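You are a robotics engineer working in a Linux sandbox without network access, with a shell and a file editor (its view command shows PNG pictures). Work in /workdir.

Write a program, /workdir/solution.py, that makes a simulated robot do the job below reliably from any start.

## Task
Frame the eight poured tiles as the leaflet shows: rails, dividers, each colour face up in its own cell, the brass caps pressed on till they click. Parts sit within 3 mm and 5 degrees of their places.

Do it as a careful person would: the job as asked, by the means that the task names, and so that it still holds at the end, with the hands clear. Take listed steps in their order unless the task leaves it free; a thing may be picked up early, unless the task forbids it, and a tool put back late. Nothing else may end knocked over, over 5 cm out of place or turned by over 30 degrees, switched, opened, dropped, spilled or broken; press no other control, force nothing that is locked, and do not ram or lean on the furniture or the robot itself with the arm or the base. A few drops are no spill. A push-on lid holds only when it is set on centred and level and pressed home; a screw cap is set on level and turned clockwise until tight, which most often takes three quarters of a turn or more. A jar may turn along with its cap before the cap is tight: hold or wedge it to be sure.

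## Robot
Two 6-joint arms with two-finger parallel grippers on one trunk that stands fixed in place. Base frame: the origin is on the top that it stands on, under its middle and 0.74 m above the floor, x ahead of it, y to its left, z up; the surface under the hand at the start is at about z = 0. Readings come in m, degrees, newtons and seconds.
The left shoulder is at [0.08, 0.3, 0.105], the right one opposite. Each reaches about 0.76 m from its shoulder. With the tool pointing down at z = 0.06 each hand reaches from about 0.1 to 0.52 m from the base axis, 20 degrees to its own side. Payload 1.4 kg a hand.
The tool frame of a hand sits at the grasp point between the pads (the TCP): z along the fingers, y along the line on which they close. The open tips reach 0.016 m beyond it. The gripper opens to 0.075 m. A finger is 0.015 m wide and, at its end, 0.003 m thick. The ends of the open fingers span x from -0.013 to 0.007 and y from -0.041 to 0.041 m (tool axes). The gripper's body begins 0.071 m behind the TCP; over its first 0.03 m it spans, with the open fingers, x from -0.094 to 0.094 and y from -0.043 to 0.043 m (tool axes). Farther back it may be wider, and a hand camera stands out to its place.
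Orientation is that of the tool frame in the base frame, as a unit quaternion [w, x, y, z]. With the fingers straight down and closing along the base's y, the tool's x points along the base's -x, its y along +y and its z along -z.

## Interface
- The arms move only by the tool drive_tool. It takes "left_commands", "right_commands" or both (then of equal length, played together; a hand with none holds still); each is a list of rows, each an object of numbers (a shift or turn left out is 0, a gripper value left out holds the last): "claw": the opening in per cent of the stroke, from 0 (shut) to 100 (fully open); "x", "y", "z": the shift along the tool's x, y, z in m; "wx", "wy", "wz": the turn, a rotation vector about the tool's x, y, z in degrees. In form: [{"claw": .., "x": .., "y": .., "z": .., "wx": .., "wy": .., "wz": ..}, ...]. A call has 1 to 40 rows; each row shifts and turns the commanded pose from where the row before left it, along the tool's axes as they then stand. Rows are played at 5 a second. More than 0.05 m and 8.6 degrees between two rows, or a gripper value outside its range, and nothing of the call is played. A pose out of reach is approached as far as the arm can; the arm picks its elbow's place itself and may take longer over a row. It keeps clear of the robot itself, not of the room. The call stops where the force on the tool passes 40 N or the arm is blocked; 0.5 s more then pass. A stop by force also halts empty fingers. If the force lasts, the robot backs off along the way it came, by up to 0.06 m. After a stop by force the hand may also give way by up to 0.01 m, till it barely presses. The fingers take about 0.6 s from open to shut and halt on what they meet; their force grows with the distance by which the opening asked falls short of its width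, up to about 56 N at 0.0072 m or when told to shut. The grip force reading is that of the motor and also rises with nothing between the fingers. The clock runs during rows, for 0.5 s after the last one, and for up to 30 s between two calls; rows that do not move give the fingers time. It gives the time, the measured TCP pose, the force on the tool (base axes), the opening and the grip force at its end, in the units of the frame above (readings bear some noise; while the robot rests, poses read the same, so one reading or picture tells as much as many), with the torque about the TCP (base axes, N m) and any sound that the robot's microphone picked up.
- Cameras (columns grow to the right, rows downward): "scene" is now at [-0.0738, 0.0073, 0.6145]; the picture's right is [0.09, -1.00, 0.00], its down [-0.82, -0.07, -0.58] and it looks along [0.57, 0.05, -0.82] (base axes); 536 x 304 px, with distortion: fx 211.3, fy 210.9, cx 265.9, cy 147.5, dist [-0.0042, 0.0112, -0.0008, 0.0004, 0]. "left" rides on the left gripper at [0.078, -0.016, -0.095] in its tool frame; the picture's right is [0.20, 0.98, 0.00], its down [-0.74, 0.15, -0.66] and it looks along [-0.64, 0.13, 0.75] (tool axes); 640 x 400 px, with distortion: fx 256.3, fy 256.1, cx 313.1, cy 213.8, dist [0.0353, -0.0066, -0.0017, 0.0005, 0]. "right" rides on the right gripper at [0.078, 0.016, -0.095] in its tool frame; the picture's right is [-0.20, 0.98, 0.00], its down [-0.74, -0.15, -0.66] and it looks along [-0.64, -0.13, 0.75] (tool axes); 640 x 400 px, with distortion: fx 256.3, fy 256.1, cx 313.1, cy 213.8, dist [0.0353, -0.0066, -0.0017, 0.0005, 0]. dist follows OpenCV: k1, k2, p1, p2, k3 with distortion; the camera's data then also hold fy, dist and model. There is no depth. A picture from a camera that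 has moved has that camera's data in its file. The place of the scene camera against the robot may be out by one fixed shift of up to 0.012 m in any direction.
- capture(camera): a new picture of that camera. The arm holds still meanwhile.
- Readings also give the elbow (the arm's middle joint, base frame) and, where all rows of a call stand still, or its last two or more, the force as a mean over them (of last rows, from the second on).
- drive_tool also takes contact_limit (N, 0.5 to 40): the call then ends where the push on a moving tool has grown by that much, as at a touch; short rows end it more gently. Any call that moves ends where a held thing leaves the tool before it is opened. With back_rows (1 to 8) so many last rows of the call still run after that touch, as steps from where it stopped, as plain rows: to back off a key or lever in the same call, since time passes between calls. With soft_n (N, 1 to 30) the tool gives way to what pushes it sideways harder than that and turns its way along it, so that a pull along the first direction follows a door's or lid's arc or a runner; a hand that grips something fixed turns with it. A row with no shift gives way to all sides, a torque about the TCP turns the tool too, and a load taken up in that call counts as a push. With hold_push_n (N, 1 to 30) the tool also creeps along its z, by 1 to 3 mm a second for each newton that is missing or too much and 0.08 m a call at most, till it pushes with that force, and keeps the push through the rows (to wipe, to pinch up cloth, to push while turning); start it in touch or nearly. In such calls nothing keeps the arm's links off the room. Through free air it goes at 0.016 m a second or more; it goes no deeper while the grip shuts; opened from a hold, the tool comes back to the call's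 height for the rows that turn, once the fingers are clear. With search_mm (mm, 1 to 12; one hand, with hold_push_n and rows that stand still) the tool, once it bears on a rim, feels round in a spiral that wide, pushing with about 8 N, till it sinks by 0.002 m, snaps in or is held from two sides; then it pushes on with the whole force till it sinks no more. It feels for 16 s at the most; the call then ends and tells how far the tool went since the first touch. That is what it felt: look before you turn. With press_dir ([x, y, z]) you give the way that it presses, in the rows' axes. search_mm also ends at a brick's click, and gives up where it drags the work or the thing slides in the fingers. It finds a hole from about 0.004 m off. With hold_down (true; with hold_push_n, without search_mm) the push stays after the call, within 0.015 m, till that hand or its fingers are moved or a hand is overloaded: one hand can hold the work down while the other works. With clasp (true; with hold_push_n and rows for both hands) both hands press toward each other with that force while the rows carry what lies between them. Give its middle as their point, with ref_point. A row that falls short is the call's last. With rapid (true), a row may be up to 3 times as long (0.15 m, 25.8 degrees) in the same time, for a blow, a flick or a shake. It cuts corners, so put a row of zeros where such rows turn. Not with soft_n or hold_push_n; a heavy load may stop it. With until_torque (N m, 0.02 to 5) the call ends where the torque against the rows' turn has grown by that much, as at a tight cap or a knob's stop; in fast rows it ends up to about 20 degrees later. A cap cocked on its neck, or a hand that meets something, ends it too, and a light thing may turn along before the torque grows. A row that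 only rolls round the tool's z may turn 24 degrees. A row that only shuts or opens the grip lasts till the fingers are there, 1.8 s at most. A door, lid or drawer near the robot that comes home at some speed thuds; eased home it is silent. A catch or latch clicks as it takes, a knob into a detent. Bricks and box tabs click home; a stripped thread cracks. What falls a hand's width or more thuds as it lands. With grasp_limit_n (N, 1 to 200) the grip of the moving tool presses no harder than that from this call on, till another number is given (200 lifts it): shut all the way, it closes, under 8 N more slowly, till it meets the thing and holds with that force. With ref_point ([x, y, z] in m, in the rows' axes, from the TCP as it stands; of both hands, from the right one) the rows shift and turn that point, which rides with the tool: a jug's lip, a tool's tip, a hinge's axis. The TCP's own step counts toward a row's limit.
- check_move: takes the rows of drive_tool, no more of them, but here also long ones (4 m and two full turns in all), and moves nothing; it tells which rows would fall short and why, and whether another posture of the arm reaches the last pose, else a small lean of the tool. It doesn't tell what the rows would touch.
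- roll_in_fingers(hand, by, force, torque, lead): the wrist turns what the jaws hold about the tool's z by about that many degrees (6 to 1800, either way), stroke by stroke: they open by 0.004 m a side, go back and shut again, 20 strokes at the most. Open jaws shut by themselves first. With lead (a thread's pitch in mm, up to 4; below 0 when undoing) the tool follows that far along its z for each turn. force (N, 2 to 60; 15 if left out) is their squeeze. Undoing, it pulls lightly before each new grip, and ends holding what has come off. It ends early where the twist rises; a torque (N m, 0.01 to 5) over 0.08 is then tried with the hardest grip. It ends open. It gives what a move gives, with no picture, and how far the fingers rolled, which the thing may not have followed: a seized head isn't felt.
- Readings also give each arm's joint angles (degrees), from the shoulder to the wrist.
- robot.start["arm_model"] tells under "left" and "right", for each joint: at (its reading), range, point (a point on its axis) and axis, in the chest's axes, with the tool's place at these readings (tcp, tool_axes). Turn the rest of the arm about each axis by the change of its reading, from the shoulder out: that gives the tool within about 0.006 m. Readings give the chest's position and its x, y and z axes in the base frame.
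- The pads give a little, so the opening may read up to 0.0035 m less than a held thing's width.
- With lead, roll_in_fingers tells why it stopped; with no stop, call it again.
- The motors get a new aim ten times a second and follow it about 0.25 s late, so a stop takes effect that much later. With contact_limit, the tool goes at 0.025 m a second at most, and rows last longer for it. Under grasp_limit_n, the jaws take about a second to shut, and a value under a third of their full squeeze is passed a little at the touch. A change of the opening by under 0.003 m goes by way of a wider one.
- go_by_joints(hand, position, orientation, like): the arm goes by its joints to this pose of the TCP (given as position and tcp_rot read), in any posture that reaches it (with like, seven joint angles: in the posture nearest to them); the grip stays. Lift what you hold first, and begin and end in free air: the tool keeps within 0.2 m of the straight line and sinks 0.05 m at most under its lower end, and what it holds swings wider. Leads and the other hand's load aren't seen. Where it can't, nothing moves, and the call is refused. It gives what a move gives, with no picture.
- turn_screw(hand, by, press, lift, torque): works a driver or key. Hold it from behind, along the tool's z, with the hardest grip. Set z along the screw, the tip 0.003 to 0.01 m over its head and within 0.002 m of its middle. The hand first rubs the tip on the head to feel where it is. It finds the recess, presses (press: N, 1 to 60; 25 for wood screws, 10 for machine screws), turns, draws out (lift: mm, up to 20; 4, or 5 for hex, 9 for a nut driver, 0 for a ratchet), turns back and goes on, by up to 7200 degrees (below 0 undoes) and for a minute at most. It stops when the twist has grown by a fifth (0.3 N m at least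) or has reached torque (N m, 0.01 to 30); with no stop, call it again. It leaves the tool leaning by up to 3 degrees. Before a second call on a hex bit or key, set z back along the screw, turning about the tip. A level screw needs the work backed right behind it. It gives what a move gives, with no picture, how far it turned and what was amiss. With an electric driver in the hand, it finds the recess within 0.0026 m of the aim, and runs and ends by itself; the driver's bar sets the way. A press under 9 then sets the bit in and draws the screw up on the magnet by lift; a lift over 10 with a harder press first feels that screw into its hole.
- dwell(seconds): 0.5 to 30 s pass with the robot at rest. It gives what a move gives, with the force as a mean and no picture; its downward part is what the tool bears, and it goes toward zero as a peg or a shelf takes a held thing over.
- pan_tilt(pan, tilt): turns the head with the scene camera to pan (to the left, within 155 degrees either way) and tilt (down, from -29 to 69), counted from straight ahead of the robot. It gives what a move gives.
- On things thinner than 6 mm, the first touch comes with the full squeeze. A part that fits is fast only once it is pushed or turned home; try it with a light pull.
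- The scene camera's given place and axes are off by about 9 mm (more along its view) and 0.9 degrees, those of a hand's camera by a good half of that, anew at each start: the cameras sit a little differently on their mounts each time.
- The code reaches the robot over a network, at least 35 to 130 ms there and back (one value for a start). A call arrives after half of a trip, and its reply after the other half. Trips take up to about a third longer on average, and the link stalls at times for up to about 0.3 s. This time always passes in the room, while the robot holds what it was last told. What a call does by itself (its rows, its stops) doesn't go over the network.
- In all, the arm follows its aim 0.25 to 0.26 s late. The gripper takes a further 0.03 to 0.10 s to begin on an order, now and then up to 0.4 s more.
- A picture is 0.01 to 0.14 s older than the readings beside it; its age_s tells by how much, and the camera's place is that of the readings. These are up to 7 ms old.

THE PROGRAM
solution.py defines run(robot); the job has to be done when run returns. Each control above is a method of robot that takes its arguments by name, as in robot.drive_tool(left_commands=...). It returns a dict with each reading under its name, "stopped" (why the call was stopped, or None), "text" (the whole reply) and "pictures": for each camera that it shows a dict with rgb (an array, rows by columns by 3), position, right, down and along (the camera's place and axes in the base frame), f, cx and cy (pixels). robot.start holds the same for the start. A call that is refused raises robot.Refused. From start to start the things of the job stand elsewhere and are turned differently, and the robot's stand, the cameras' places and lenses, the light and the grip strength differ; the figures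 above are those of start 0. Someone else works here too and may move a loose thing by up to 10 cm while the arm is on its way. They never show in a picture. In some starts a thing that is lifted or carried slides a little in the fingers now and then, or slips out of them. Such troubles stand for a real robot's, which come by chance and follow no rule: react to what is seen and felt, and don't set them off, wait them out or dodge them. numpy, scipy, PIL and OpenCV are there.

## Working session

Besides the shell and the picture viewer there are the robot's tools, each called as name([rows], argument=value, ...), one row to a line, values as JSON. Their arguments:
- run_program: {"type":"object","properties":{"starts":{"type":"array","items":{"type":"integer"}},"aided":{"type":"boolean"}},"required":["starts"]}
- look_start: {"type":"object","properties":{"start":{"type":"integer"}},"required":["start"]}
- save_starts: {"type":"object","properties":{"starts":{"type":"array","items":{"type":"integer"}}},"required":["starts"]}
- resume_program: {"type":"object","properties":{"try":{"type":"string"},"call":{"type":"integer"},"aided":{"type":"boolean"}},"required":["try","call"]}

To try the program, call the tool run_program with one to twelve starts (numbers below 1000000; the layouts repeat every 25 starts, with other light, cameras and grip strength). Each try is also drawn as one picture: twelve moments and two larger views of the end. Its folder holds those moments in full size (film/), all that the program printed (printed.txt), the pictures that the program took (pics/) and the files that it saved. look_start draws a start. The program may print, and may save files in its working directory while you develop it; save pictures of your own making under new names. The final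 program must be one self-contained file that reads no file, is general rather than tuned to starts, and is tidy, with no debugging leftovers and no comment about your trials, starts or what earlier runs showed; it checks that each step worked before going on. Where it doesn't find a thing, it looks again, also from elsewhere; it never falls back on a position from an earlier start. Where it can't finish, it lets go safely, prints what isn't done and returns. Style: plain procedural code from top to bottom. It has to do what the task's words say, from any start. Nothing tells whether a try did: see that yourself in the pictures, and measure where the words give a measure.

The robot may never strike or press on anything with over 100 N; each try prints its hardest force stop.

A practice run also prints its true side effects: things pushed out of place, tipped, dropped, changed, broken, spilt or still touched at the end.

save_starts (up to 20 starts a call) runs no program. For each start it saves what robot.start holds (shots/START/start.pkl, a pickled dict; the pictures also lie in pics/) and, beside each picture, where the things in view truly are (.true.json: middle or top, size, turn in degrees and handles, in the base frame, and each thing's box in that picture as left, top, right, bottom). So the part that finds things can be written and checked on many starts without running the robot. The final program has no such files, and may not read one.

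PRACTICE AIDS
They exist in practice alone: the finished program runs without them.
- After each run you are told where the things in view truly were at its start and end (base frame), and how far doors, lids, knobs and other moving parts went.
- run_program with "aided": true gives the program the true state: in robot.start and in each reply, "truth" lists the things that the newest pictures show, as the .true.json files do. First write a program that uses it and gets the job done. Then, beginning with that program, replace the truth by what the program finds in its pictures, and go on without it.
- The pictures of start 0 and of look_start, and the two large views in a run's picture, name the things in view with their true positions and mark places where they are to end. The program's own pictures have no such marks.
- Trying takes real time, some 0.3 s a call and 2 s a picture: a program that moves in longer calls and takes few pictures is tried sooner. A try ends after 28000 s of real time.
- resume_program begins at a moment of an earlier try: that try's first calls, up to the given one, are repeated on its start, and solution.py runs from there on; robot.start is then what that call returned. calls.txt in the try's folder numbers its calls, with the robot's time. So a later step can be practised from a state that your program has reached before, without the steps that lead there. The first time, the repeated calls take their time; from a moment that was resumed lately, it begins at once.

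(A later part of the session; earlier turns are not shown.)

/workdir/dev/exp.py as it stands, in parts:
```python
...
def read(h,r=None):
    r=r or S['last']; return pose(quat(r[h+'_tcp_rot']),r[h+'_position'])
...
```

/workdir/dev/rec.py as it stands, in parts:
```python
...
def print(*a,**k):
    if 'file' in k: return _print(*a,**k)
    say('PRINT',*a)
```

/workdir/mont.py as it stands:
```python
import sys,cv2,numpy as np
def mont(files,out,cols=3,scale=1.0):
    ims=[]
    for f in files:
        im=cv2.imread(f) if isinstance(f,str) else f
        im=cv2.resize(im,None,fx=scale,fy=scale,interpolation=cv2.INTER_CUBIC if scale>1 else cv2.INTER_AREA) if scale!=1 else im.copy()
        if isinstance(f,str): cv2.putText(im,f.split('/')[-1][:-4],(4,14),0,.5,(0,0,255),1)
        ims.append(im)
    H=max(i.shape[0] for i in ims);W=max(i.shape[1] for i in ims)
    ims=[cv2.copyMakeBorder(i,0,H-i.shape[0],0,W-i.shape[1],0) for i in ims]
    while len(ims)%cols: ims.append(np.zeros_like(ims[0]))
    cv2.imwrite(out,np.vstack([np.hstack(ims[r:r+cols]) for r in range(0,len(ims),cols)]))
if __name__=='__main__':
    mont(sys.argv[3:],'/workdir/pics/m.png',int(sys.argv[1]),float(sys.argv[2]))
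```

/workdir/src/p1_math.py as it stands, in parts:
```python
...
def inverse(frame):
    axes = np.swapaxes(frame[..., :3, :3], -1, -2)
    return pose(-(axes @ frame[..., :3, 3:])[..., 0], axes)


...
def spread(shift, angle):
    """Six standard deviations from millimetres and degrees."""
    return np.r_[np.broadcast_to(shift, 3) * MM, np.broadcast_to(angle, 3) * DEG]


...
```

```bash
cd /workdir; cat src/p8*.py src/p9*.py; cat dev/dv.py dev/rec.py; cat lg.sh show.py crop.py
```

```text
# ---------------------------------------------------------------- picking

def corners_of(kind):
    return HALF[kind] * [(x, y, -1) for x in (-1, 1) for y in (-1, 1)]


def is_seen(thing):
    return thing["samples"] >= 4 and thing["agreement"] > 0.4


def is_gripped(hand, kind):
    return -3.5 * MM < opening_of(hand) - 2 * HALF[kind][1] < 2.5 * MM


def working_opening(thing, frame):
    """How far the fingers may open around a thing with the tool at this pose."""
    narrow = 2 * (HALF[thing["kind"]][1] + FINGER_GAP)
    balls = hand_balls(narrow)
    near = (distance_to(obstacles(thing)[2:], apply(frame, balls[:, :3])) - balls[:, 3]).min()
    return narrow + 2 * np.clip((near - FINGER_GAP) / 2, 0, 3 * MM)


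def lower(hand, goal, pace):
    """Lowers the tool to a pose, or till it touches. Friction may pass for a touch, so it goes on while it sinks."""
    for _ in range(3):
        height = tool_pose(hand)[2, 3]
        if not glide(hand, goal, pace, contact_limit=6) or tool_pose(hand)[2, 3] > height - MM:
            return
        if tool_pose(hand)[2, 3] < goal[2, 3] + 2 * MM:
            return


def approach(thing, place):
    """Goes over a thing with a plan that still fits after a close look, and gives that plan."""
    hands = HANDS
    for _ in range(4):
        plan, before = choose_plan(thing, place, hands), thing["pose"]
        if np.isinf(plan["cost"]):
            plan = choose_plan(thing, place)
        if np.isinf(plan["cost"]):
            any(glance(hand, before[:3, 3] * (1, 1, 0), 0.12) for hand in world["random"].permutation(HANDS))
            continue
        hands = (plan["hand"],)
        set_claw(plan["hand"], 2 * HALF[thing["kind"]][1] + 0.022)
        travel(plan["hand"], above(plan["hand"], before @ plan["grasp"], 0.05))
        loosen(thing["slot"], spread((1, 1, 0), (0, 0, 1)))
        take_stock(look(plan["hand"]))
        if thing["state"] == "lost" or not is_seen(thing):
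            thing["state"] = "lost"
            raise Failed(f"the {thing['kind']} is not where it was")
        if np.abs(gap(before, thing["pose"]) / spread(4, 4)).max() < 1:
            return plan
    raise Failed(f"there is no way to take the {thing['kind']}")


def pinched(kind, frame):
    """A thing's pose in the tool's frame once the fingers have squared it up between them."""
    across = max((frame @ twins(kind))[:, :3, 1], key=lambda axis: axis[1])
    return pose(frame[:3, 3] * (1, 0, 1), turn(np.cross(across, Y)) @ frame[:3, :3])


def pick(thing, plan):
    hand, kind = plan["hand"], thing["kind"]
    lift = HALF[kind][2] - apply(plan["grasp"], FINGER_BALLS[:2, :3])[:, 2].min() + 6 * MM
    set_claw(hand, working_opening(thing, thing["pose"] @ plan["grasp"]))
    follow(hand, [above(hand, thing["pose"] @ plan["grasp"], lift)], 0.5)
    look(hand)
    if not is_seen(thing):
        thing["state"] = "lost"
        raise Failed(f"the {kind} is not under the fingers")
    goal = thing["pose"] @ plan["grasp"]
    glide(hand, true_chain(world[hand], above(hand, goal, lift - 3 * MM))[0])
    lower(hand, goal, 0.1)
    if tool_pose(hand)[2, 3] > goal[2, 3] + 3 * MM:
        raise Failed(f"the fingers did not get down around the {kind}")
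    frame = inverse(tool_pose(hand)) @ thing["pose"]
    set_claw(hand, 0)
    if not is_gripped(hand, kind):
        thing["state"] = "lost"
        raise Failed(f"the fingers missed the {kind}")
    thing.update(state=hand, pose=pinched(kind, frame), usual=0.75)
    forget(thing["slot"], spread(0.05, 0.05))
    loosen_grip(thing, spread((0.6, 0.3, 0.5), (0.5, 0.6, 0.5)))
    rise(hand, 0.035)
    check_load(hand)


def check_load(hand):
    """Looks how the held thing sits in the fingers, since it may have slid."""
    thing = held_by(hand)
    if not is_gripped(hand, thing["kind"]):
        raise Failed(f"the {thing['kind']} slipped out")
    along, down = (0.2, 0.2) if thing["kind"] == "cap" else (0.6, 0.6) if thing["kind"] in TILES else (0.6, 0.2)
    loosen_grip(thing, spread((along, 0.05, down), (0.05, 0.6, 0.05)))
    view = look(hand)
    if thing["agreement"] < max(thing["usual"] - 0.17, 0.55):
        refit(view, thing, grip_doubt(thing, spread((4, 0.6, 3), (1, 7, 1))), 30)
    thing["usual"] = thing["agreement"]
    if not is_seen(thing):
        raise Failed(f"the {thing['kind']} is not seen in the fingers")


# ---------------------------------------------------------------- setting down

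def let_go(hand):
    thing = held_by(hand)
    thing.update(pose=pose_of(thing), state="loose")
    set_claw(hand, working_opening(thing, tool_pose(hand)))
    rise(hand, 0.04)


def put_down(hand, spot_pose, grasp):
    """Lays the held thing on a free spot."""
    thing = held_by(hand)
    travel(hand, above(hand, spot_pose @ grasp, 0.03))
    look(hand)
    lower(hand, shifted(spot_pose @ grasp, -Z * MM), 0.1)
    let_go(hand)
    lay(thing, flat_pose(*thing["pose"][:2, 3], spot_pose[2, 3], yaw_of(thing["pose"])), 3, 3)


def set_aside(hand):
    """Lays the held thing on the nearest free spot, as it sits in the fingers."""
    thing = held_by(hand)
    spots, grasp = free_spots(thing), inverse(thing["pose"])
    spots = (spots[:, None] @ twins(thing["kind"])).reshape(-1, 4, 4)
    costs = strain(hand, spots @ grasp, thing["kind"], 0.012, obstacles(thing))
    costs = costs + 10 * np.linalg.norm(spots[:, :3, 3] - pose_of(thing)[:3, 3], axis=1)
    if not np.isfinite(costs).any():
        raise Failed(f"there is no room for the {thing['kind']}")
    put_down(hand, spots[costs.argmin()], grasp)


def target_of(thing, place):
    """Where a thing belongs. The parts that it has to fit between count as they really sit."""
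    goal = world["board"]["pose"] @ place
    shifts, weights = np.zeros(3), np.full(3, 1e-6)
    for other in standing(thing)[2:]:
        touching = distance_to([other], apply(goal, np.vstack([spine(thing["kind"]), HALF[thing["kind"]] * (X, -X, Y, -Y)])))
        if other["state"] == "set" and other["kind"] not in TILES + ("cap",) and touching.min() < 4 * MM:
            own = inverse(world["board"]["pose"] @ other["place"])
            error = apply(other["pose"] @ own, goal[None, :3, 3])[0] - goal[:3, 3]
            binds = np.abs(other["pose"][:3, 1]) + 4 * (thing["kind"] == "short divider" and other["kind"] == "long divider")
            shifts, weights = shifts + error * binds, weights + binds
    if thing["kind"].endswith("rail") or thing["kind"] == "cap":
        return goal
    return shifted(goal, shifts / weights * (1, 1, 0))


def miss_of(thing, frame):
    """How far the lower corners of a thing are from those of a pose."""
    return apply(pose_of(thing), corners_of(thing["kind"])) - apply(frame, corners_of(thing["kind"]))


def tool_for(thing, place, shift):
    """The tool's pose at which the held thing is this far from its place."""
    return shifted(target_of(thing, place), shift) @ inverse(thing["pose"])


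def insert(thing, place):
    """Lowers the held thing into its place. Where it catches, it is lifted, looked at and tried again."""
    hand, entry = thing["state"], ENTRY[thing["kind"]] * MM
    travel(hand, above(hand, tool_for(thing, place, Z * 0), entry + 0.014))
    check_load(hand)
    height = entry
    for attempt in range(16):
        glide(hand, tool_for(thing, place, Z * (height + 3 * MM)))
        check_load(hand)
        scatter = world["random"].normal(size=3) * (1, 1, 0) * min(0.1 * attempt, 0.7) * MM
        lower(hand, tool_for(thing, place, scatter - Z * MM), 0.06)
        jolt_board()
        loosen_grip(thing, spread((0.3, 0, 0.3), (0, 1.5, 0)))
        check_load(hand)
        heights = miss_of(thing, target_of(thing, place))[:, 2]
        if heights.mean() < (5 if thing["kind"] == "cap" else 2.5) * MM and heights.max() < 6 * MM:
            return
        height = min(heights.max(), entry)
    raise Failed(f"the {thing['kind']} does not go in")


def set_in(thing, plan):
    """Sets the held thing in its place."""
    hand, place, kind = plan["hand"], plan["place"], thing["kind"]
    insert(thing, place)
    if kind.endswith("rail"):
        away = world["board"]["pose"][:3, :3] @ np.sign(place[:3, 3] * (1, 1, 0))
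        glide(hand, shifted(tool_pose(hand), 2 * MM * away))
        jolt_board()
    for _ in range(6 * (kind == "long divider")):
        if np.abs(miss_of(thing, target_of(thing, place)) @ thing_across(thing)).max() < 0.5 * MM:
            break
        glide(hand, tool_for(thing, place, Z * MM))
        check_load(hand)
    if kind == "cap":
        for force in (10, 16, 22, 28):
            glide(hand, shifted(tool_pose(hand), -Z * 0.025), 0.05, contact_limit=force)
            check_load(hand)
    let_go(hand)
    if not sits_well(hand, thing, place):
        raise Failed(f"the {kind} does not sit right")


def thing_across(thing):
    return pose_of(thing)[:3, 1]


def sits_well(hand, thing, place):
    """Looks whether a thing lies in its place, and notes it as set if so. A bar is looked at from the side."""
    tie(thing, place, world["board"], spread((0.7, 0.7, 0.2), (0.2, 0.1, 0.03 / HALF[thing["kind"]][0])))
    thing["place"] = place
    set_claw(hand, STROKE)
    if HALF[thing["kind"]][0] > 0.05:
        joints = view_over(hand, thing["pose"][:3, 3], 0.11, thing["pose"][:3, 1])
        if joints is not None:
            travel(hand, joints)
    view = look(hand)
    if not is_seen(thing) or thing["worse half"] < 0.5 or np.abs(miss_of(thing, world["board"]["pose"] @ place)).max() > 2.5 * MM:
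        thing.update(state="loose", pose=shifted(thing["pose"], Z * 4 * MM))
        refit(view, thing, np.diag(spread(3, (3, 0.3 / HALF[thing["kind"]][0], 2)) ** 2), 30)
    return thing["state"] == "set"


# ---------------------------------------------------------------- the job

def loose(kind):
    return [thing for thing in standing() if thing["kind"] == kind and thing["state"] == "loose"]


def bring(kind, place):
    """Fills one place with a part of this kind."""
    if lost(kind):
        search(kind, lost(kind)[0]["pose"][:3, 3])
    if not loose(kind):
        raise Failed(f"a {kind} can't be found")
    thing = min(loose(kind), key=lambda thing: min(make_plan(thing, place)["cost"], 20) - 30 * (
        distance_to([world["nest"]], thing["pose"][:3, 3] * (1, 1, 0)) < 0))
    for _ in range(4):
        plan = approach(thing, place)
        pick(thing, plan)
        if "place" in plan:
            return set_in(thing, plan)
        put_down(plan["hand"], plan["spot"], plan["grasp"])
    raise Failed(f"the {kind} did not get near its place")


def recover():
    """Gets both hands free and clear after a step has failed."""
    for hand in HANDS:
        thing = held_by(hand)
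        if thing and not is_gripped(hand, thing["kind"]):
            thing.update(pose=pose_of(thing), state="lost")
        if tool_pose(hand)[2, 3] < 0.06:
            rise(hand, 0.03)
        if held_by(hand):
            set_aside(hand)


def fill(kind, place):
    for _ in range(6):
        try:
            return bring(kind, place)
        except (Failed, world["robot"].Refused) as trouble:
            print(f"Trying again: {trouble}")
            recover()
    raise Failed(f"the {kind} is not in its place")
import pickle,sys,time,glob,os
for f in sorted(glob.glob('/workdir/src/p*.py')): exec(compile(open(f).read(),f,'exec'))
sys.path.insert(0,'/workdir')
from mont import mont
np.set_printoptions(precision=2,suppress=True,linewidth=220)
class Fake:
    def __init__(s,start): s.start=start
def kind_of(n): return {'corner cap':'cap','long frame rail':'long rail','short frame rail':'short rail'}.get(n,n.split()[0] if 'poured tile' in n else n)
def draw(view,sc=2,pts=True):
    im=cv2.resize(view['rgb'][...,::-1],None,fx=sc,fy=sc,interpolation=cv2.INTER_CUBIC);B=bodies_in(view)
    S,off,q=match_edges(view,B,3,1)
    for u,g in zip(project(view,S[:,:3]),(q>.45)&(np.abs(off)<1.2)): cv2.circle(im,tuple(np.round(((u+.5)*sc-.5)*8).astype(int)),8 if sc>1 else 6,(0,200,0) if g else (255,0,255),-1,cv2.LINE_AA,3)
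    return im
def ortho(view,z=.008,res=.002,img=None,x=(-.02,.74),y=(.85,-.65)):
    xs,ys=np.meshgrid(np.arange(x[1],x[0],-res),np.arange(y[0],y[1],-res),indexing='ij')
    P=np.stack([xs,ys,xs*0+z],-1);return sample(view['image'] if img is None else img,project(view,apply(inverse(camera_pose(view)),P)))
def use_truth(truths,sh=.5,an=.5):
    for t in {tuple(t['centre']):t for L in truths for t in L}.values():
        th=[a for a in world['things'] if a['kind']==kind_of(t['name']) and a['state']=='lost']
        if th: lay(th[0],flat_pose(*t['centre'],t['yaw']*DEG),sh,an);th[0]['t']=t
def labels(v):
    chance_of(v,'table');C=dict(COLOURS,table=(200,200,200),other=(0,0,0),white=(255,255,255),grey=(0,255,255),cream=(255,255,0),brass=(255,0,255))
    return (sum(c[...,None]*np.array(C[k]) for k,c in v['chances'].items() if k in C)*(.5+.5*v['clear'][...,None])).astype(np.uint8)[...,::-1]
def desc(p):
    if not np.isfinite(p['cost']): return 'NONE'
    g=p['grasp'];z=g[:3,2];x=g[:3,0];y=g[:3,1]
    return f"{p['hand'][0]}{'R' if 'spot' in p else ''} c{p['cost']:.1f} p{np.degrees(np.arcsin(-x[2])):.0f}"+(f" r{np.degrees(np.arcsin(y[2])):.0f}" if abs(y[2])>.01 else '')
def mapimg():
    im=np.dstack([(np.clip(world['room']*2000+128,0,255)).astype(np.uint8)]*3);im[world['room']<0,2]=200
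    for a in standing(): cv2.polylines(im,[footprint(a,MAP_CORNER,0)],True,(255,0,0))
    y=int((world['nest']['pose'][1,3]+1.2)/CELL);return im[50:500,y-320:y+320][::-1,::-1].copy()
def why(t,hand,rough=False,lift=.012):
    k=t['kind'];tools,costs=grasps(k,rough);F=(t['pose']@twins(k)@tools[:,None]).reshape(-1,4,4)
    j,room=solve(world[hand],np.stack([F,shifted(F,Z*lift)]));c=clearances(hand,j[0],hand_balls(2*(HALF[k][1]+FINGER_GAP)),obstacles(t))
    room=room.min(0)/DEG;ok=room>1.5
    print(k,hand,t['pose'][:2,3]*1000,'ik ok',ok.sum(),'best room',room.max().round(1),*([f'near {c[1][ok].max()*1000:.1f} around {c[2][ok].max()*1000:.1f}'] if ok.any() else []))
import json
def load_pic(f):
    j=json.load(open(f[:-4]+'.json'));j['rgb']=cv2.imread(f)[...,::-1].copy();return j
def freefit(view,bodies,n=1,firm=spread(8,3),stages=((10,2),(6,1),(4,1),(3,1),(3,1)),w=2):
    # the first n bodies move together (step in the camera's frame)
    off=np.zeros(6);Fm=np.diag(firm**-2.);c=pose(bodies[0][1][:3,3])
    for reach,scale in stages:
        M=c@step(off)@inverse(c);B=[(s,M@f,u) for s,f,u in bodies[:n]]+[(s,f,None) for s,f,u in bodies[n:]]
        S,m,q=match_edges(view,B,reach,scale);sl=edge_slopes(view,S,c);ch=np.zeros(6)
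        for width in np.geomspace(reach,w,6):
            W=sl.T*edge_weights(q,m-sl@ch,width,scale);ch=np.linalg.solve(W@sl+Fm,W@m-Fm@off)
        off=off+ch
    return c@step(off)@inverse(c),S,m-sl@ch,q,B

def load_view(f):
    v,w=pickle.load(open(f,'rb'));world.update(w)
    d=os.path.dirname(f);n=int(f[-8:-4]);S=sorted(glob.glob(d+'/state_*'));S=[x for x in S if int(x.split('state_')[1][:4])<=n][-1:] or S[:1]
    w=pickle.load(open(S[0],'rb'))[1];world.update(bare=w['bare'],room=w['room'],reply=w['reply'])
    v['image']=evenly_lit(v);return v
# development wrapper: logs calls, draws overlays, saves the state for resuming
import pickle,copy,traceback,functools
LOG=open('log.txt','w')
def say(*a):
    print(f"[{Rec.n} {world['reply'].get('clock',0):.0f}s]",*a,file=LOG,flush=True)
class Rec:
    n=0;truth=[]
    def __init__(s,robot): s.r=robot;s.start=robot.start;s.Refused=robot.Refused
    def __getattr__(s,name):
        def f(**k):
            Rec.n+=1;r=getattr(s.r,name)(**k)
            if name=='capture': Rec.truth=r.get('truth') or []
            if name=='drive_tool':
                h='left' if 'left_commands' in k else 'right';R=k[h+'_commands'];o={a:b for a,b in k.items() if 'commands' not in a and a!='press_dir'}
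                extra={a:b for a,b in r.items() if not a.startswith(('left_','right_','chest','head','text','truth','pictures','clock','stopped in','stops so')) and b and 'allow' not in a}
                if 'changed by as much' in extra.get('stopped',''): extra['stopped']='TOUCH'
                if o or extra or VERBOSE: say('drive',h[0],len(R),f"{np.linalg.norm([sum(x.get(c,0) for x in R) for c in 'xyz'])*1000:.1f}",*o.values(),'F',r[h+'_contact_force'],'op',r[h+'_opening'],extra or '')
            return r
        return f
VERBOSE=False
def save_state(tag):
    pickle.dump((Rec.n,{k:v for k,v in world.items() if k!='robot'}),open(f'state_{Rec.n:04d}_{tag}.pkl','wb'))
def errs(th):
    T=[t for t in Rec.truth if kind_of(t['name'])==th['kind']]
    if not T or th['state']=='lost': return ''
    P=pose_of(th);t=min(T,key=lambda t:np.linalg.norm(P[:3,3]-t['centre']));s=symmetry(th['kind'])/DEG
    return f"true z {t['centre'][2]*1000:.0f} t{t['tilt']}"
_study=study
def study(view):
    pickle.dump(({k:v for k,v in view.items() if k not in('image','chances')},{k:v for k,v in world.items() if k not in('robot','bare','room','reply')}),open(f'view_{Rec.n:04d}.pkl','wb'))
    H=[t for t in world['things'] if t['state']==view['camera']];P0=H and H[0]['pose'];C0=camera_pose(view)
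    ok=_study(view)
    bad=[f"{t['kind']}:{t['samples']}:{t['agreement']:.2f}" for t in world['things'] if t['state']!='lost' and t.get('samples',0)>15 and t['agreement']<.5]
    s=f"cam {np.linalg.norm(gap(C0,camera_pose(view))[:3])*1000:.1f}"
    if H:
        t=H[0];s+=f" held {t['samples']}:{t['agreement']:.2f} slid {np.round(gap(P0,t['pose'])/spread(1,1),1)[[0,2,4]]}"
        if CUR.get('place') is not None:
            g=gap(target_of(t,CUR['place']),pose_of(t))/spread(1,1)
            if np.abs(g[:2]).max()<20: s+=f" off {np.round(g,1)} {errs(t)}"
    say('study',view['camera'][0],'' if ok else 'UNMATCHED',f"{view['agreement']:.2f}",s,bad or '')
    cv2.imwrite(f"v{Rec.n:04d}.jpg",draw(view,1 if view['camera']!='scene' else 2),[cv2.IMWRITE_JPEG_QUALITY,90])
    return ok
CUR={}
def hook(name,before=None,after=None):
    f=globals()[name]
    def g(*a,**k):
        if before: before(*a,**k)
        r=f(*a,**k)
        if after: after(r,*a,**k)
        return r
    globals()[name]=g
hook('bring',lambda kind,place:(CUR.clear(),say('=== BRING',kind,place[:2,3]*1000),save_state('bring')))
hook('choose_plan',after=lambda p,t,*a:say('plan',t['kind'],np.round(t['pose'][:2,3]*1000),desc(p),np.round(p['spot'][:3,3]*1000) if 'spot' in p else ''))
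hook('set_in',lambda t,p:(CUR.update(place=p['place']),world.update(cur=(t,p)),save_state('set')))
hook('sits_well',after=lambda r,h,t,p:say('SITS',r,t['samples'],round(t['agreement'],2),round(t['worse half'],2),np.round(gap(world['board']['pose']@p,t['pose'])/spread(1,1),1),errs(t)))
hook('refit',lambda v,t,d,n:CUR.update(P=t['pose'],a=t['agreement']),lambda r,v,t,d,n:say('REFIT',t['kind'],round(CUR['a'],2),round(t['agreement'],2),np.round(gap(CUR['P'],t['pose'])/spread(1,1),1)))
hook('pinched',lambda k,f:say('pinch',np.round(f[:3,3]*1000,1),'op',[opening_of(h) for h in HANDS]))
def dev_run(robot,body,state=None):
    t0=time.time();robot=Rec(robot)
    try:
        if state:
            Rec.n,w=pickle.load(open(state,'rb'));world.update(w,robot=robot)
        else: set_up(robot)
        body()
    except Exception:
        say(traceback.format_exc());_print(traceback.format_exc()[-150:])
    save_state('end');say('real',time.time()-t0)
_print=print
def print(*a,**k):
    if 'file' in k: return _print(*a,**k)
    say('PRINT',*a)
#!/bin/bash
# lg.sh run from to : compact log between call numbers
awk -v a=$2 -v b=$3 '{n=substr($1,2)+0} n>=a&&n<=b' runs/$1*/log.txt | sed -E 's/ +/ /g; s/\[ /[/g; s/ \]/]/g; s/study //; s/drive /d/; s/^\[([0-9]+) [0-9]+s\]/\1/; s/\{.stopped.: .TOUCH.\}/TOUCH/; s/([0-9])\.0?([] ,])/\1\2/g' | cut -c1-${4:-170}
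exec(open('dev/dv.py').read())
# show.py run scale cols x0 y0 x1 y1 n...
run,sc,cols=sys.argv[1],float(sys.argv[2]),int(sys.argv[3]);x0,y0,x1,y1=map(int,sys.argv[4:8]);ims=[];k=int(np.ceil(sc))
for n in sys.argv[8:]:
    raw=n.endswith('r');pre=n.endswith('p');n=int(n.rstrip('rp'))
    v=load_view(glob.glob(f'runs/{run}*/view_{n:04d}.pkl')[0])
    if not pre and not raw: study(v)
    im=cv2.resize(v['rgb'][...,::-1],None,fx=k,fy=k,interpolation=cv2.INTER_CUBIC) if raw else draw(v,k)
    im=cv2.resize(im[y0*k:y1*k,x0*k:x1*k],None,fx=sc/k,fy=sc/k,interpolation=cv2.INTER_AREA);cv2.putText(im,str(n),(3,15),0,.5,(255,255,255));ims.append(im)
mont(ims,'pics/m.png',cols,1)
exec(open('dev/dv.py').read())
# crop.py run kind half scale cols n n n : crops around the nearest thing of that kind (after study)
run,kind,half,sc,cols=sys.argv[1],sys.argv[2],int(sys.argv[3]),int(sys.argv[4]),int(sys.argv[5]);ims=[]
for n in sys.argv[6:]:
    raw=n.endswith('r');pre=n.endswith('p');n=int(n.rstrip('rp'))
    v=load_view(glob.glob(f'runs/{run}*/view_{n:04d}.pkl')[0])
    if not pre: study(v)
    B=[b for b in bodies_in(v) if b[2] and (b[2]['kind']==kind or kind=='tile' and b[2]['kind'] in TILES)]
    b=min(B,key=lambda b:np.linalg.norm(b[1][:3,3]-(0,0,.1))-(b[2]['state'] in HANDS));u=project(v,b[1][:3,3]).astype(int)
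    im=cv2.resize(v['rgb'][...,::-1],None,fx=sc,fy=sc,interpolation=cv2.INTER_CUBIC) if raw else draw(v,sc)
    im=cv2.copyMakeBorder(im,*[half*sc]*4,0);ims.append(im[u[1]*sc:(u[1]+2*half)*sc,u[0]*sc:(u[0]+2*half)*sc].copy())
    cv2.putText(ims[-1],f"{n} {b[2].get('samples')}:{b[2].get('agreement',0):.2f}",(3,15),0,.5,(255,255,255))
mont(ims,'pics/m.png',cols,1)
```

```bash
cd /workdir; export OPENBLAS_NUM_THREADS=1; ./lg.sh 016_start101 0 110 200; ls runs/016_start101/film
```

```text
14 s 0.98 cam 3.6 
15 s 0.99 cam 0.5 
15 s 0.95 cam 0.8 
17 l 0.92 cam 3 
19 l 0.94 cam 3.7 
19 l 0.94 cam 0 
21 l 0.96 cam 3.4 
21 l 0.96 cam 0.1 
24 r 0.96 cam 10.4 
26 r 0.89 cam 2.9 
28 r 0.91 cam 2.5 ['gold:23:0.04']
28 === BRING long rail [69 0]
28 plan long rail [148 -134] l c0.8 p25 
32 l 0.95 cam 0.3 
35 l 0.94 cam 0.9 
37 dl 3 11.4 6 F [0, 0, 1.7] op 0.033 
38 pinch [-60.8 -0.1 45.7] op [0.0208, 0.075]
40 l 0.96 cam 0.6 held 146:0.86 slid [0.8 -0.4 -0.4] 
42 l 0.96 cam 0.7 held 145:0.83 slid [-0.1 -0.2 -0.1] off [2.6 -1.9 34.2 0.2 0 0.3] true z 53 t1 
44 l 0.97 cam 0.6 held 145:0.82 slid [-0 -0.1 -0] off [0.3 -0.5 21.5 0.2 -0.1 0.1] true z 40 t1 
45 dl 9 23 6 F [-3, 1.5, -0.9] op 0.0208 TOUCH
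46 l 0.98 cam 1.1 held 143:0.81 slid [0 0 0] off [0.3 -1.7 1.4 -0.1 -0.4 -0.1] true z 20 t1 
52 l 0.90 cam 1.8 
52 SITS True 257 0.98 0.95 [0.4 -0.1 0.1 -0 -0.1 -0] true z 19 t0
52 === BRING long rail [-69 0]
52 plan long rail [519 -49] r c1.8 p25 
56 r 0.89 cam 1.7 ['gold:27:0.15']
59 r 0.84 cam 0.9 ['gold:22:0.05']
61 dr 3 10.3 6 F [-1.5, -0.1, -0.7] op 0.0329 TOUCH
62 dr 1 2.6 6 F [-3.4, -1.8, 0.1] op 0.0329 
63 pinch [-63 0.1 45.4] op [0.0747, 0.0208]
65 r 0.82 cam 0.6 held 155:0.88 slid [-1 -0.1 -0.2] ['gold:17:0.06']
67 r 0.90 cam 1.3 held 155:0.97 slid [-0.1 -0 -0.1] off [-2 0.6 33.3 -0.1 -0.1 -0.3] true z 52 t1 
69 r 0.93 cam 1.1 held 155:0.95 slid [0 0.1 0.1] off [0.3 0.9 24 -0.3 0 -0.2] true z 43 t1 
70 dr 10 25 6 F [-2.1, -0.9, -1.6] op 0.0208 TOUCH
71 dr 8 19.2 6 F [-0.1, -0.6, 0.8] op 0.0208 TOUCH
72 r 0.94 cam 0.3 held 150:0.91 slid [0.6 1.2 1.1] off [-0.2 0.4 15.9 -1.3 0.2 -0] true z 35 t2 
74 r 0.86 cam 0.2 held 150:0.95 slid [0.1 0.1 0.1] off [1.5 -0.5 21.4 -0.2 -0.1 -0] true z 41 t1 ['board:116:0.41']
75 dr 9 23.2 6 F [-0.8, -0.4, 1.1] op 0.0208 TOUCH
76 dr 8 20.2 6 F [-1.3, -1.4, 0.9] op 0.0208 TOUCH
77 r 0.85 cam 0.3 held 149:0.92 slid [0 0.1 0.1] off [2.8 1.1 19.6 0.3 -0.2 -0] true z 39 t1 ['board:114:0.40']
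79 r 0.93 cam 0.4 held 149:0.97 slid [0 0 0] off [-0.2 -0.3 21.8 -0.1 0.6 -0] true z 41 t1 
80 dr 9 23.6 6 F [0.6, -0.4, 0.4] op 0.0208 TOUCH
81 dr 8 19.7 6 F [-2.7, -0.9, 0.9] op 0.0208 TOUCH
82 r 0.92 cam 0.1 held 149:0.99 slid [0.1 0.1 0.1] off [-0.7 -0.1 18.9 -0 0.5 -0] true z 38 t1 
84 r 0.89 cam 0.1 held 149:0.93 slid [0 0 0] off [2 0.1 21 -0.3 0.2 -0.1] true z 40 t1 
85 dr 9 23 6 F [-1.8, -1.7, -1.1] op 0.0208 TOUCH
86 dr 8 20.5 6 F [-1.7, -1.1, -1.3] op 0.0208 TOUCH
87 r 0.87 cam 0.4 held 149:0.93 slid [-0 0 0] off [2.6 2.5 19.8 0.2 0.2 -0.1] true z 39 t1 ['board:110:0.49']
89 r 0.88 cam 0.3 held 149:0.95 slid [0 0 0] off [0.9 -0.7 21.3 -0.4 -0.1 -0.3] true z 41 t1 
90 dr 9 23.6 6 F [-2.5, -1.3, -0.7] op 0.0208 TOUCH
91 dr 8 20.3 6 F [-2.6, -1.5, -0.4] op 0.0208 TOUCH
92 r 0.91 cam 0.3 held 150:0.92 slid [-0.2 -0.3 -0.3] off [0.5 0.5 19.8 0.2 0.1 -0.2] true z 39 t1 
94 r 0.91 cam 0.3 held 150:0.93 slid [0 0 0] off [0.6 -1.7 21.4 -0.4 -0.1 -0.4] true z 41 t1 
95 dr 9 23.7 6 F [-1.7, -0.2, -0.2] op 0.0208 TOUCH
96 dr 8 20.3 6 F [-2.7, -0.9, -0.2] op 0.0208 TOUCH
97 r 0.92 cam 0.2 held 150:0.97 slid [0.1 0.1 0.1] off [0.3 -0 19.6 0.1 0.2 -0.3] true z 39 t1 
99 r 0.91 cam 1 held 150:0.95 slid [-0 -0 -0] off [1.1 -1.7 21.6 -0.7 0.1 -0.3] true z 41 t1 
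100 dr 9 23.9 6 F [-0.3, -0.7, 0.7] op 0.0208 TOUCH
101 dr 8 20.3 6 F [-0.9, -1.1, 0.6] op 0.0208 TOUCH
102 r 0.88 cam 0.6 held 150:0.88 slid [-0.2 -0.3 -0.3] off [2.4 0.7 19.7 0.3 -0.2 -0.2] true z 39 t1 
104 r 0.93 cam 0.3 held 150:0.95 slid [0.1 0.1 0.1] off [0.2 -1.1 21.3 -0.3 0.1 -0.3] true z 41 t1 
105 dr 9 23.7 6 F [-1.4, -1.9, 0.3] op 0.0208 TOUCH
106 dr 8 20.5 6 F [-2.2, -1.1, -1.8] op 0.0208 TOUCH
107 r 0.93 cam 0.5 held 150:0.93 slid [0 0 0] off [0.3 1.7 19.8 0.1 0.2 -0.1] true z 39 t1 
109 r 0.94 cam 1 held 150:0.97 slid [-0.1 -0.1 -0.1] off [-0.9 -0.5 22 -0 0.5 -0.2] true z 41 t1 
110 dr 9 23.8 6 F [-2.2, -1.1, 0.3] op 0.0208 TOUCH
 File "<string>", line 64, in dev_run
 File "solution.py", line 6, in body
 for kind,place in places: fill(kind,place)
 ~~~~^^^^^^^^^^^^
 File "/workdir/src/p9_run.py", line 45, in fill
 raise Failed(f"the {kind} is not in its place")
<run_path>.Failed: the short rail is not in its place

00_0s.png
01_20s.png
02_73s.png
03_102s.png
04_148s.png
05_186s.png
06_261s.png
07_324s.png
08_443s.png
09_546s.png
10_714s.png
11_756s.png
```

```bash
cd /workdir; export OPENBLAS_NUM_THREADS=1; ls runs/016_start101/view_* | head -30 | xargs -n1 basename | tr '\n' ' '; python3 show.py 016_start101 1 2 0 0 640 400 19 21 52 296
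```

```text
view_0014.pkl view_0015.pkl view_0017.pkl view_0019.pkl view_0021.pkl view_0024.pkl view_0026.pkl view_0028.pkl view_0032.pkl view_0035.pkl view_0040.pkl view_0042.pkl view_0044.pkl view_0046.pkl view_0052.pkl view_0056.pkl view_0059.pkl view_0065.pkl view_0067.pkl view_0069.pkl view_0072.pkl view_0074.pkl view_0077.pkl view_0079.pkl view_0082.pkl view_0084.pkl view_0087.pkl view_0089.pkl view_0092.pkl view_0094.pkl 
```

View /workdir/pics/m.png

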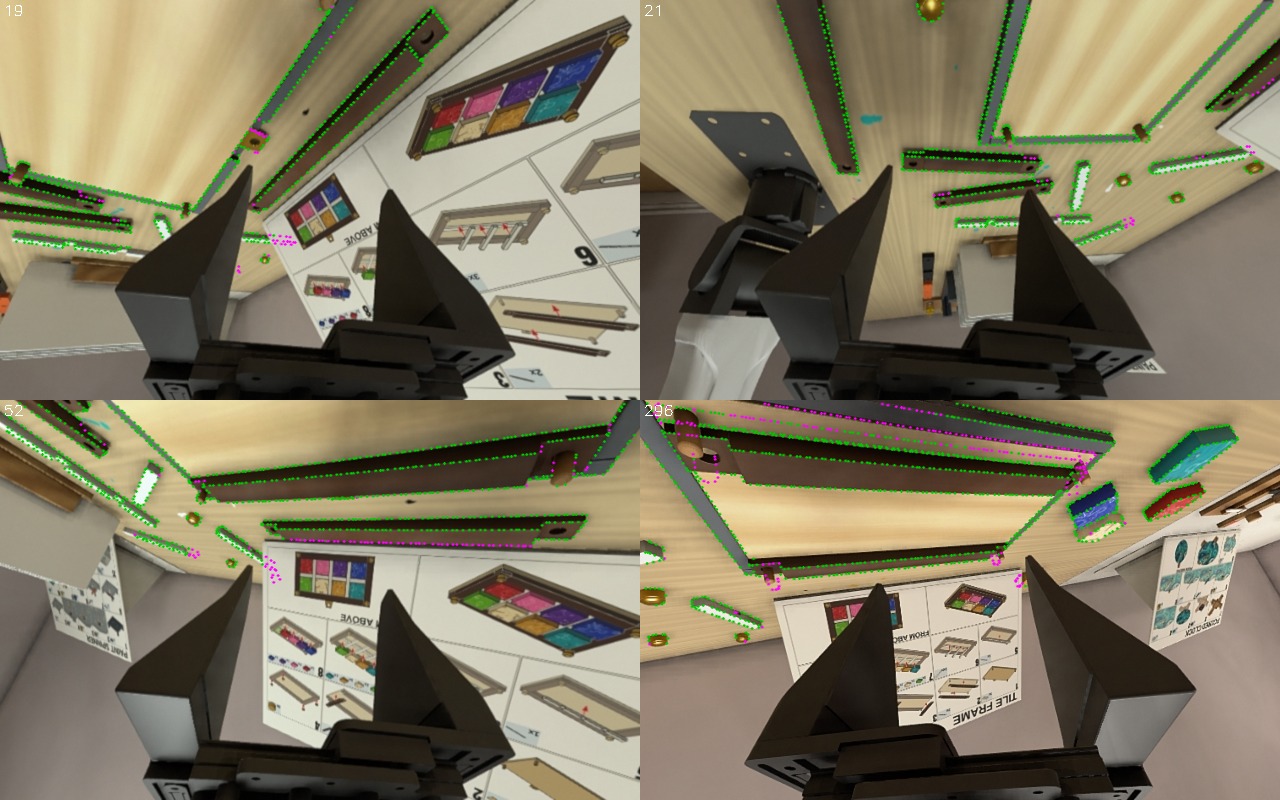

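```bash
cd /workdir; export OPENBLAS_NUM_THREADS=1; python3 show.py 016_start101 2 2 0 0 640 220 296 296r 52 52r 69 69r; python3 - <<'E'
import cv2
im=cv2.imread('/workdir/pics/m.png');print(im.shape)
cv2.imwrite('/workdir/pics/m.png',cv2.resize(im,None,fx=.7,fy=.7,interpolation=cv2.INTER_AREA))
E
```

```text
(1320, 2560, 3)
```

View /workdir/pics/m.png

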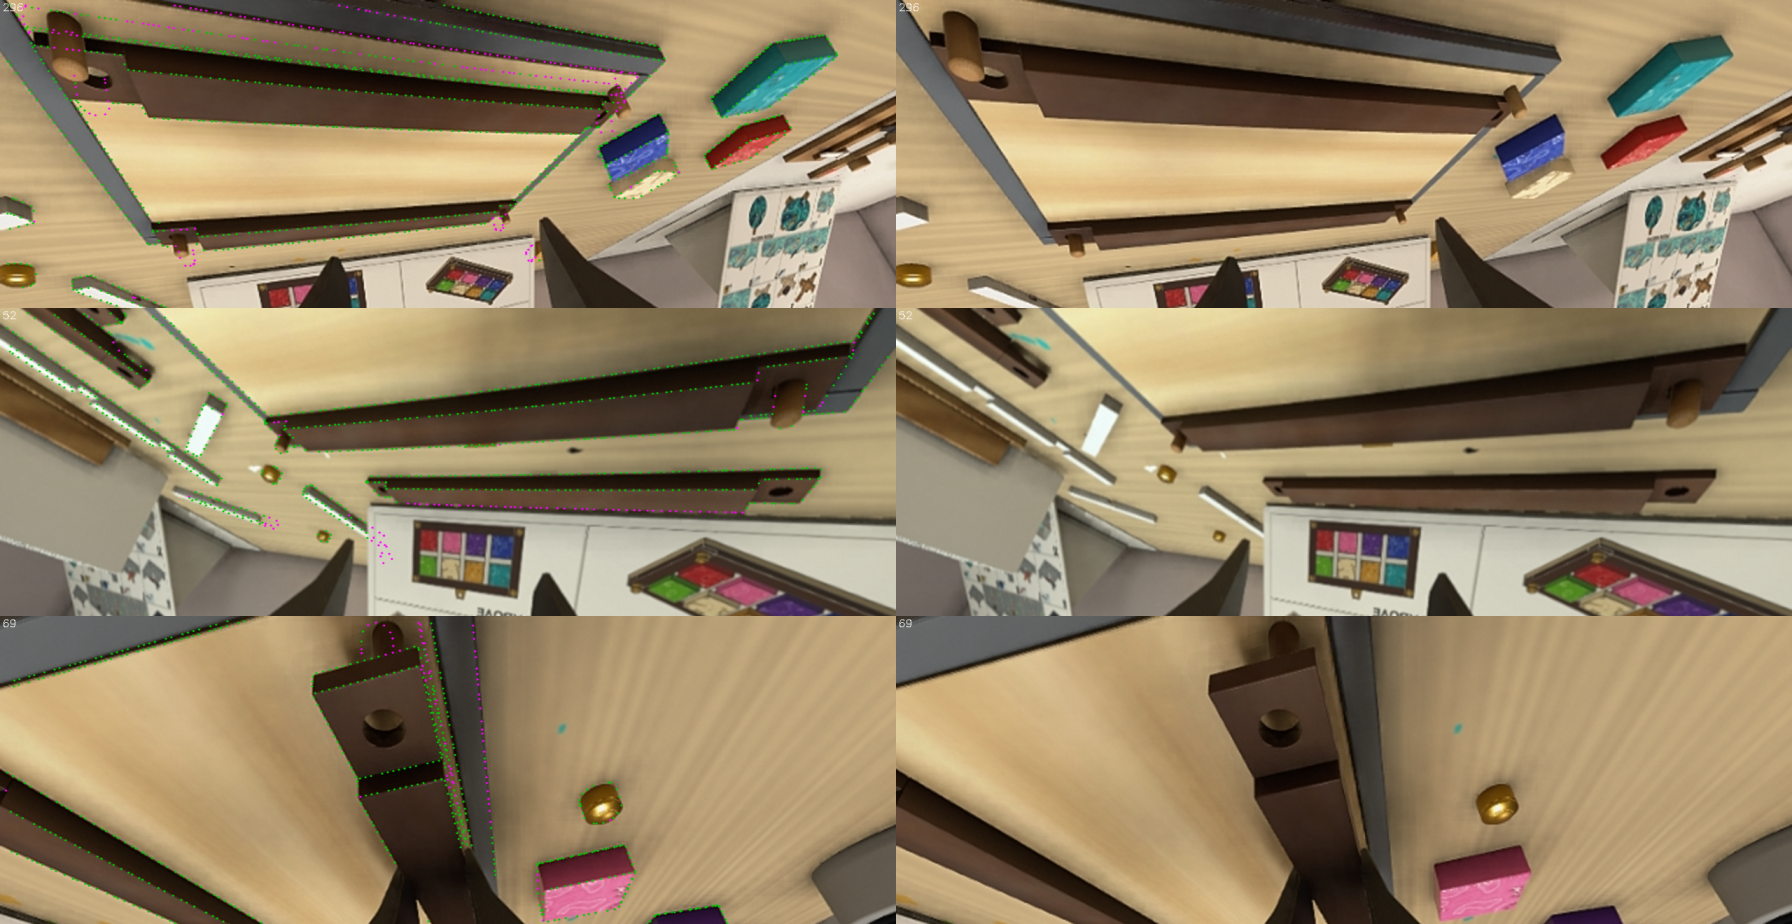

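```bash
cd /workdir; export OPENBLAS_NUM_THREADS=1; python3 show.py 016_start101 2 2 100 0 500 220 67p 67 69p 69 
```

```text
(no output)
```

View /workdir/pics/m.png

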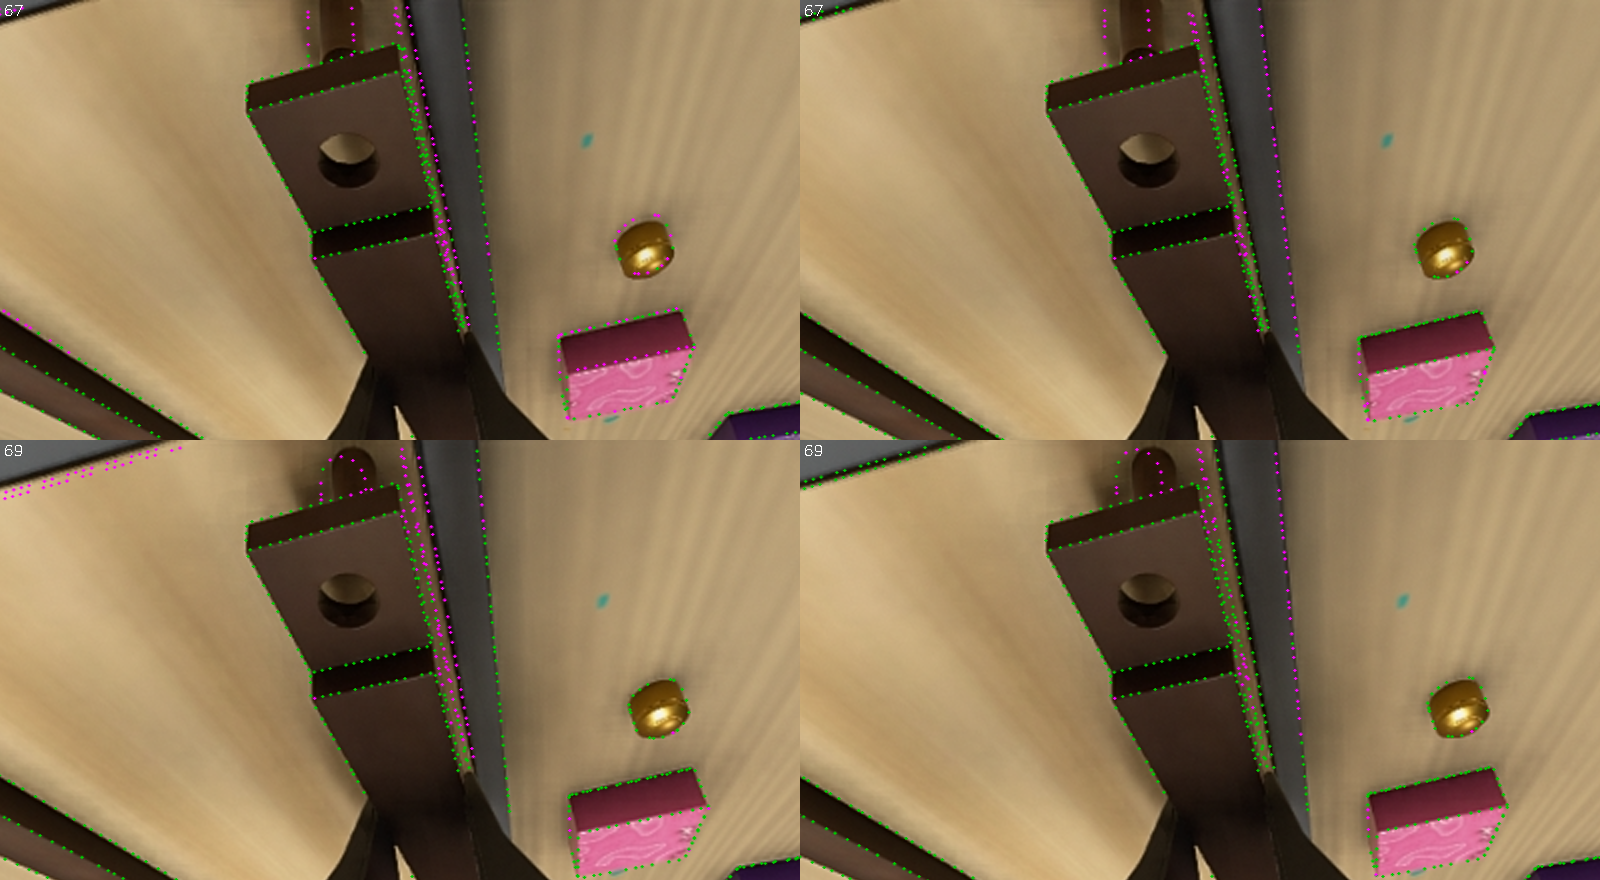

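```bash
cd /workdir; export OPENBLAS_NUM_THREADS=1; cat > t.py <<'E'
exec(open('dev/dv.py').read())
for f in sorted(glob.glob(f'runs/{sys.argv[1]}*/view_*.pkl'))[:int(sys.argv[2])]:
    v,w=pickle.load(open(f,'rb'));n,b=w['nest'],w['board']
    g=gap(np.eye(4),inverse(n['pose'])@b['pose'])/spread(1,1)
    print(f[-8:-4],v['camera'][0],np.round(g,2),np.round(np.sqrt(np.diag(w['doubt'])[b['slot']])/spread(1,1),2)[[0,1,5]],b.get('samples'),round(b.get('agreement',0),2),round(n.get('agreement',0),2))
E
python3 t.py 016_start101 26; echo; python3 t.py 016_start100 200 | awk 'NR%8==0'
```

```text
0014 s [0.  0.  3.3 0.  0.  0. ] [20. 20.  3.] None 0 0
0015 s [0.03 0.03 3.3  0.   0.   0.  ] [0.38 0.38 0.15] 110 0.96 1.0
0017 l [0.06 0.05 3.3  0.   0.   0.  ] [0.36 0.36 0.14] 110 0.96 1.0
0019 l [-0.04 -0.02  3.31 -0.    0.    0.02] [0.2  0.26 0.09] 130 0.9 0.98
0021 l [-0.09 -0.07  3.31 -0.    0.    0.02] [0.15 0.23 0.08] 105 0.99 0.99
0024 r [-0.11 -0.09  3.31 -0.    0.    0.01] [0.14 0.22 0.07] 105 0.99 0.99
0026 r [-0.11 -0.08  3.31 -0.    0.    0.01] [0.13 0.19 0.07] 138 0.96 0.98
0028 r [-0.11 -0.08  3.31 -0.    0.    0.01] [0.12 0.18 0.06] 127 0.89 1.0
0032 l [-0.09 -0.06  3.31 -0.    0.    0.01] [0.11 0.16 0.06] 113 0.89 0.92
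0035 l [-0.11 -0.06  3.31 -0.    0.    0.01] [0.11 0.16 0.06] 109 1.0 1.0
0040 l [-0.13 -0.06  3.31 -0.   -0.    0.02] [0.11 0.16 0.06] 101 1.0 0.98
0042 l [-0.14 -0.06  3.31 -0.   -0.    0.03] [0.11 0.16 0.05] 104 0.99 1.0
0044 l [-0.1  -0.05  3.29 -0.01 -0.    0.02] [0.1  0.16 0.05] 95 0.95 1.0
0046 l [-0.08 -0.04  3.29 -0.01 -0.    0.02] [0.46 0.48 0.16] 85 0.98 0.99
0052 l [ 0.13 -0.21  3.28 -0.01 -0.01  0.07] [0.52 0.5  0.18] 116 0.96 0.98
0056 r [ 0.27 -0.37  3.29 -0.01 -0.01  0.04] [0.35 0.29 0.13] 47 0.87 1.0
0059 r [ 0.95 -0.49  3.28 -0.01 -0.01  0.16] [0.22 0.27 0.1 ] 118 0.77 0.9
0065 r [ 1.13 -0.54  3.28 -0.01 -0.    0.2 ] [0.19 0.26 0.09] 132 0.56 0.95
0067 r [ 1.32 -0.56  3.27 -0.01 -0.    0.21] [0.17 0.25 0.08] 142 0.68 0.94
0069 r [ 1.56 -0.49  3.28 -0.01 -0.    0.26] [0.15 0.19 0.08] 87 0.8 0.8
0072 r [ 1.66 -0.39  3.28 -0.01 -0.    0.27] [0.47 0.48 0.17] 111 0.77 0.95
0074 r [ 2.35 -0.2   3.28 -0.01 -0.    0.23] [0.26 0.24 0.11] 118 0.81 0.95
0077 r [ 2.38 -0.18  3.28 -0.01 -0.    0.2 ] [0.51 0.49 0.18] 116 0.41 0.97
0079 r [ 2.29 -0.33  3.28 -0.01 -0.    0.17] [0.41 0.24 0.13] 114 0.4 0.97
0082 r [ 2.68 -0.23  3.28 -0.01 -0.    0.18] [0.52 0.49 0.18] 117 0.85 0.96
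0084 r [ 3.21 -0.18  3.28 -0.01 -0.    0.15] [0.27 0.24 0.12] 120 0.82 0.93

0030 r [-0.14 -0.09  3.3  -0.    0.    0.02] [0.13 0.17 0.06] 136 0.97 0.99
0057 l [-0.63 -0.12  3.29  0.01 -0.    0.01] [0.31 0.3  0.1 ] 78 0.97 1.0
0080 l [-0.51 -0.18  3.3   0.01 -0.01  0.03] [0.13 0.16 0.06] 84 0.65 0.9
0106 l [-0.33  0.13  3.3   0.01 -0.01 -0.11] [0.49 0.48 0.17] 22 0.95 1.0
0134 r [-0.85  0.07  3.29  0.01 -0.01 -0.04] [0.25 0.27 0.1 ] 34 0.97 0.95
0159 r [-0.95 -0.05  3.29  0.01 -0.01 -0.06] [0.3  0.19 0.11] 29 1.0 1.0
0186 l [-0.9   0.04  3.29  0.01 -0.01 -0.03] [0.14 0.14 0.05] 23 0.78 0.78
0206 l [-1.31  0.32  3.29  0.01 -0.01 -0.13] [0.42 0.3  0.16] 24 0.71 0.85
0227 l [-1.45  0.24  3.28  0.01 -0.02 -0.18] [0.44 0.3  0.17] 25 0.76 0.77
0249 r [-1.47  0.23  3.28  0.01 -0.02 -0.17] [0.3  0.19 0.11] 0 0.0 0.0
0270 r [-1.1   0.11  3.29  0.01 -0.02 -0.15] [0.4  0.32 0.14] 0 0.0 1.0
```

```bash
cd /workdir; export OPENBLAS_NUM_THREADS=1; python3 show.py 016_start101 1.5 2 0 0 640 260 56 56r 59 59r 65 65r 
```

```text
(no output)
```

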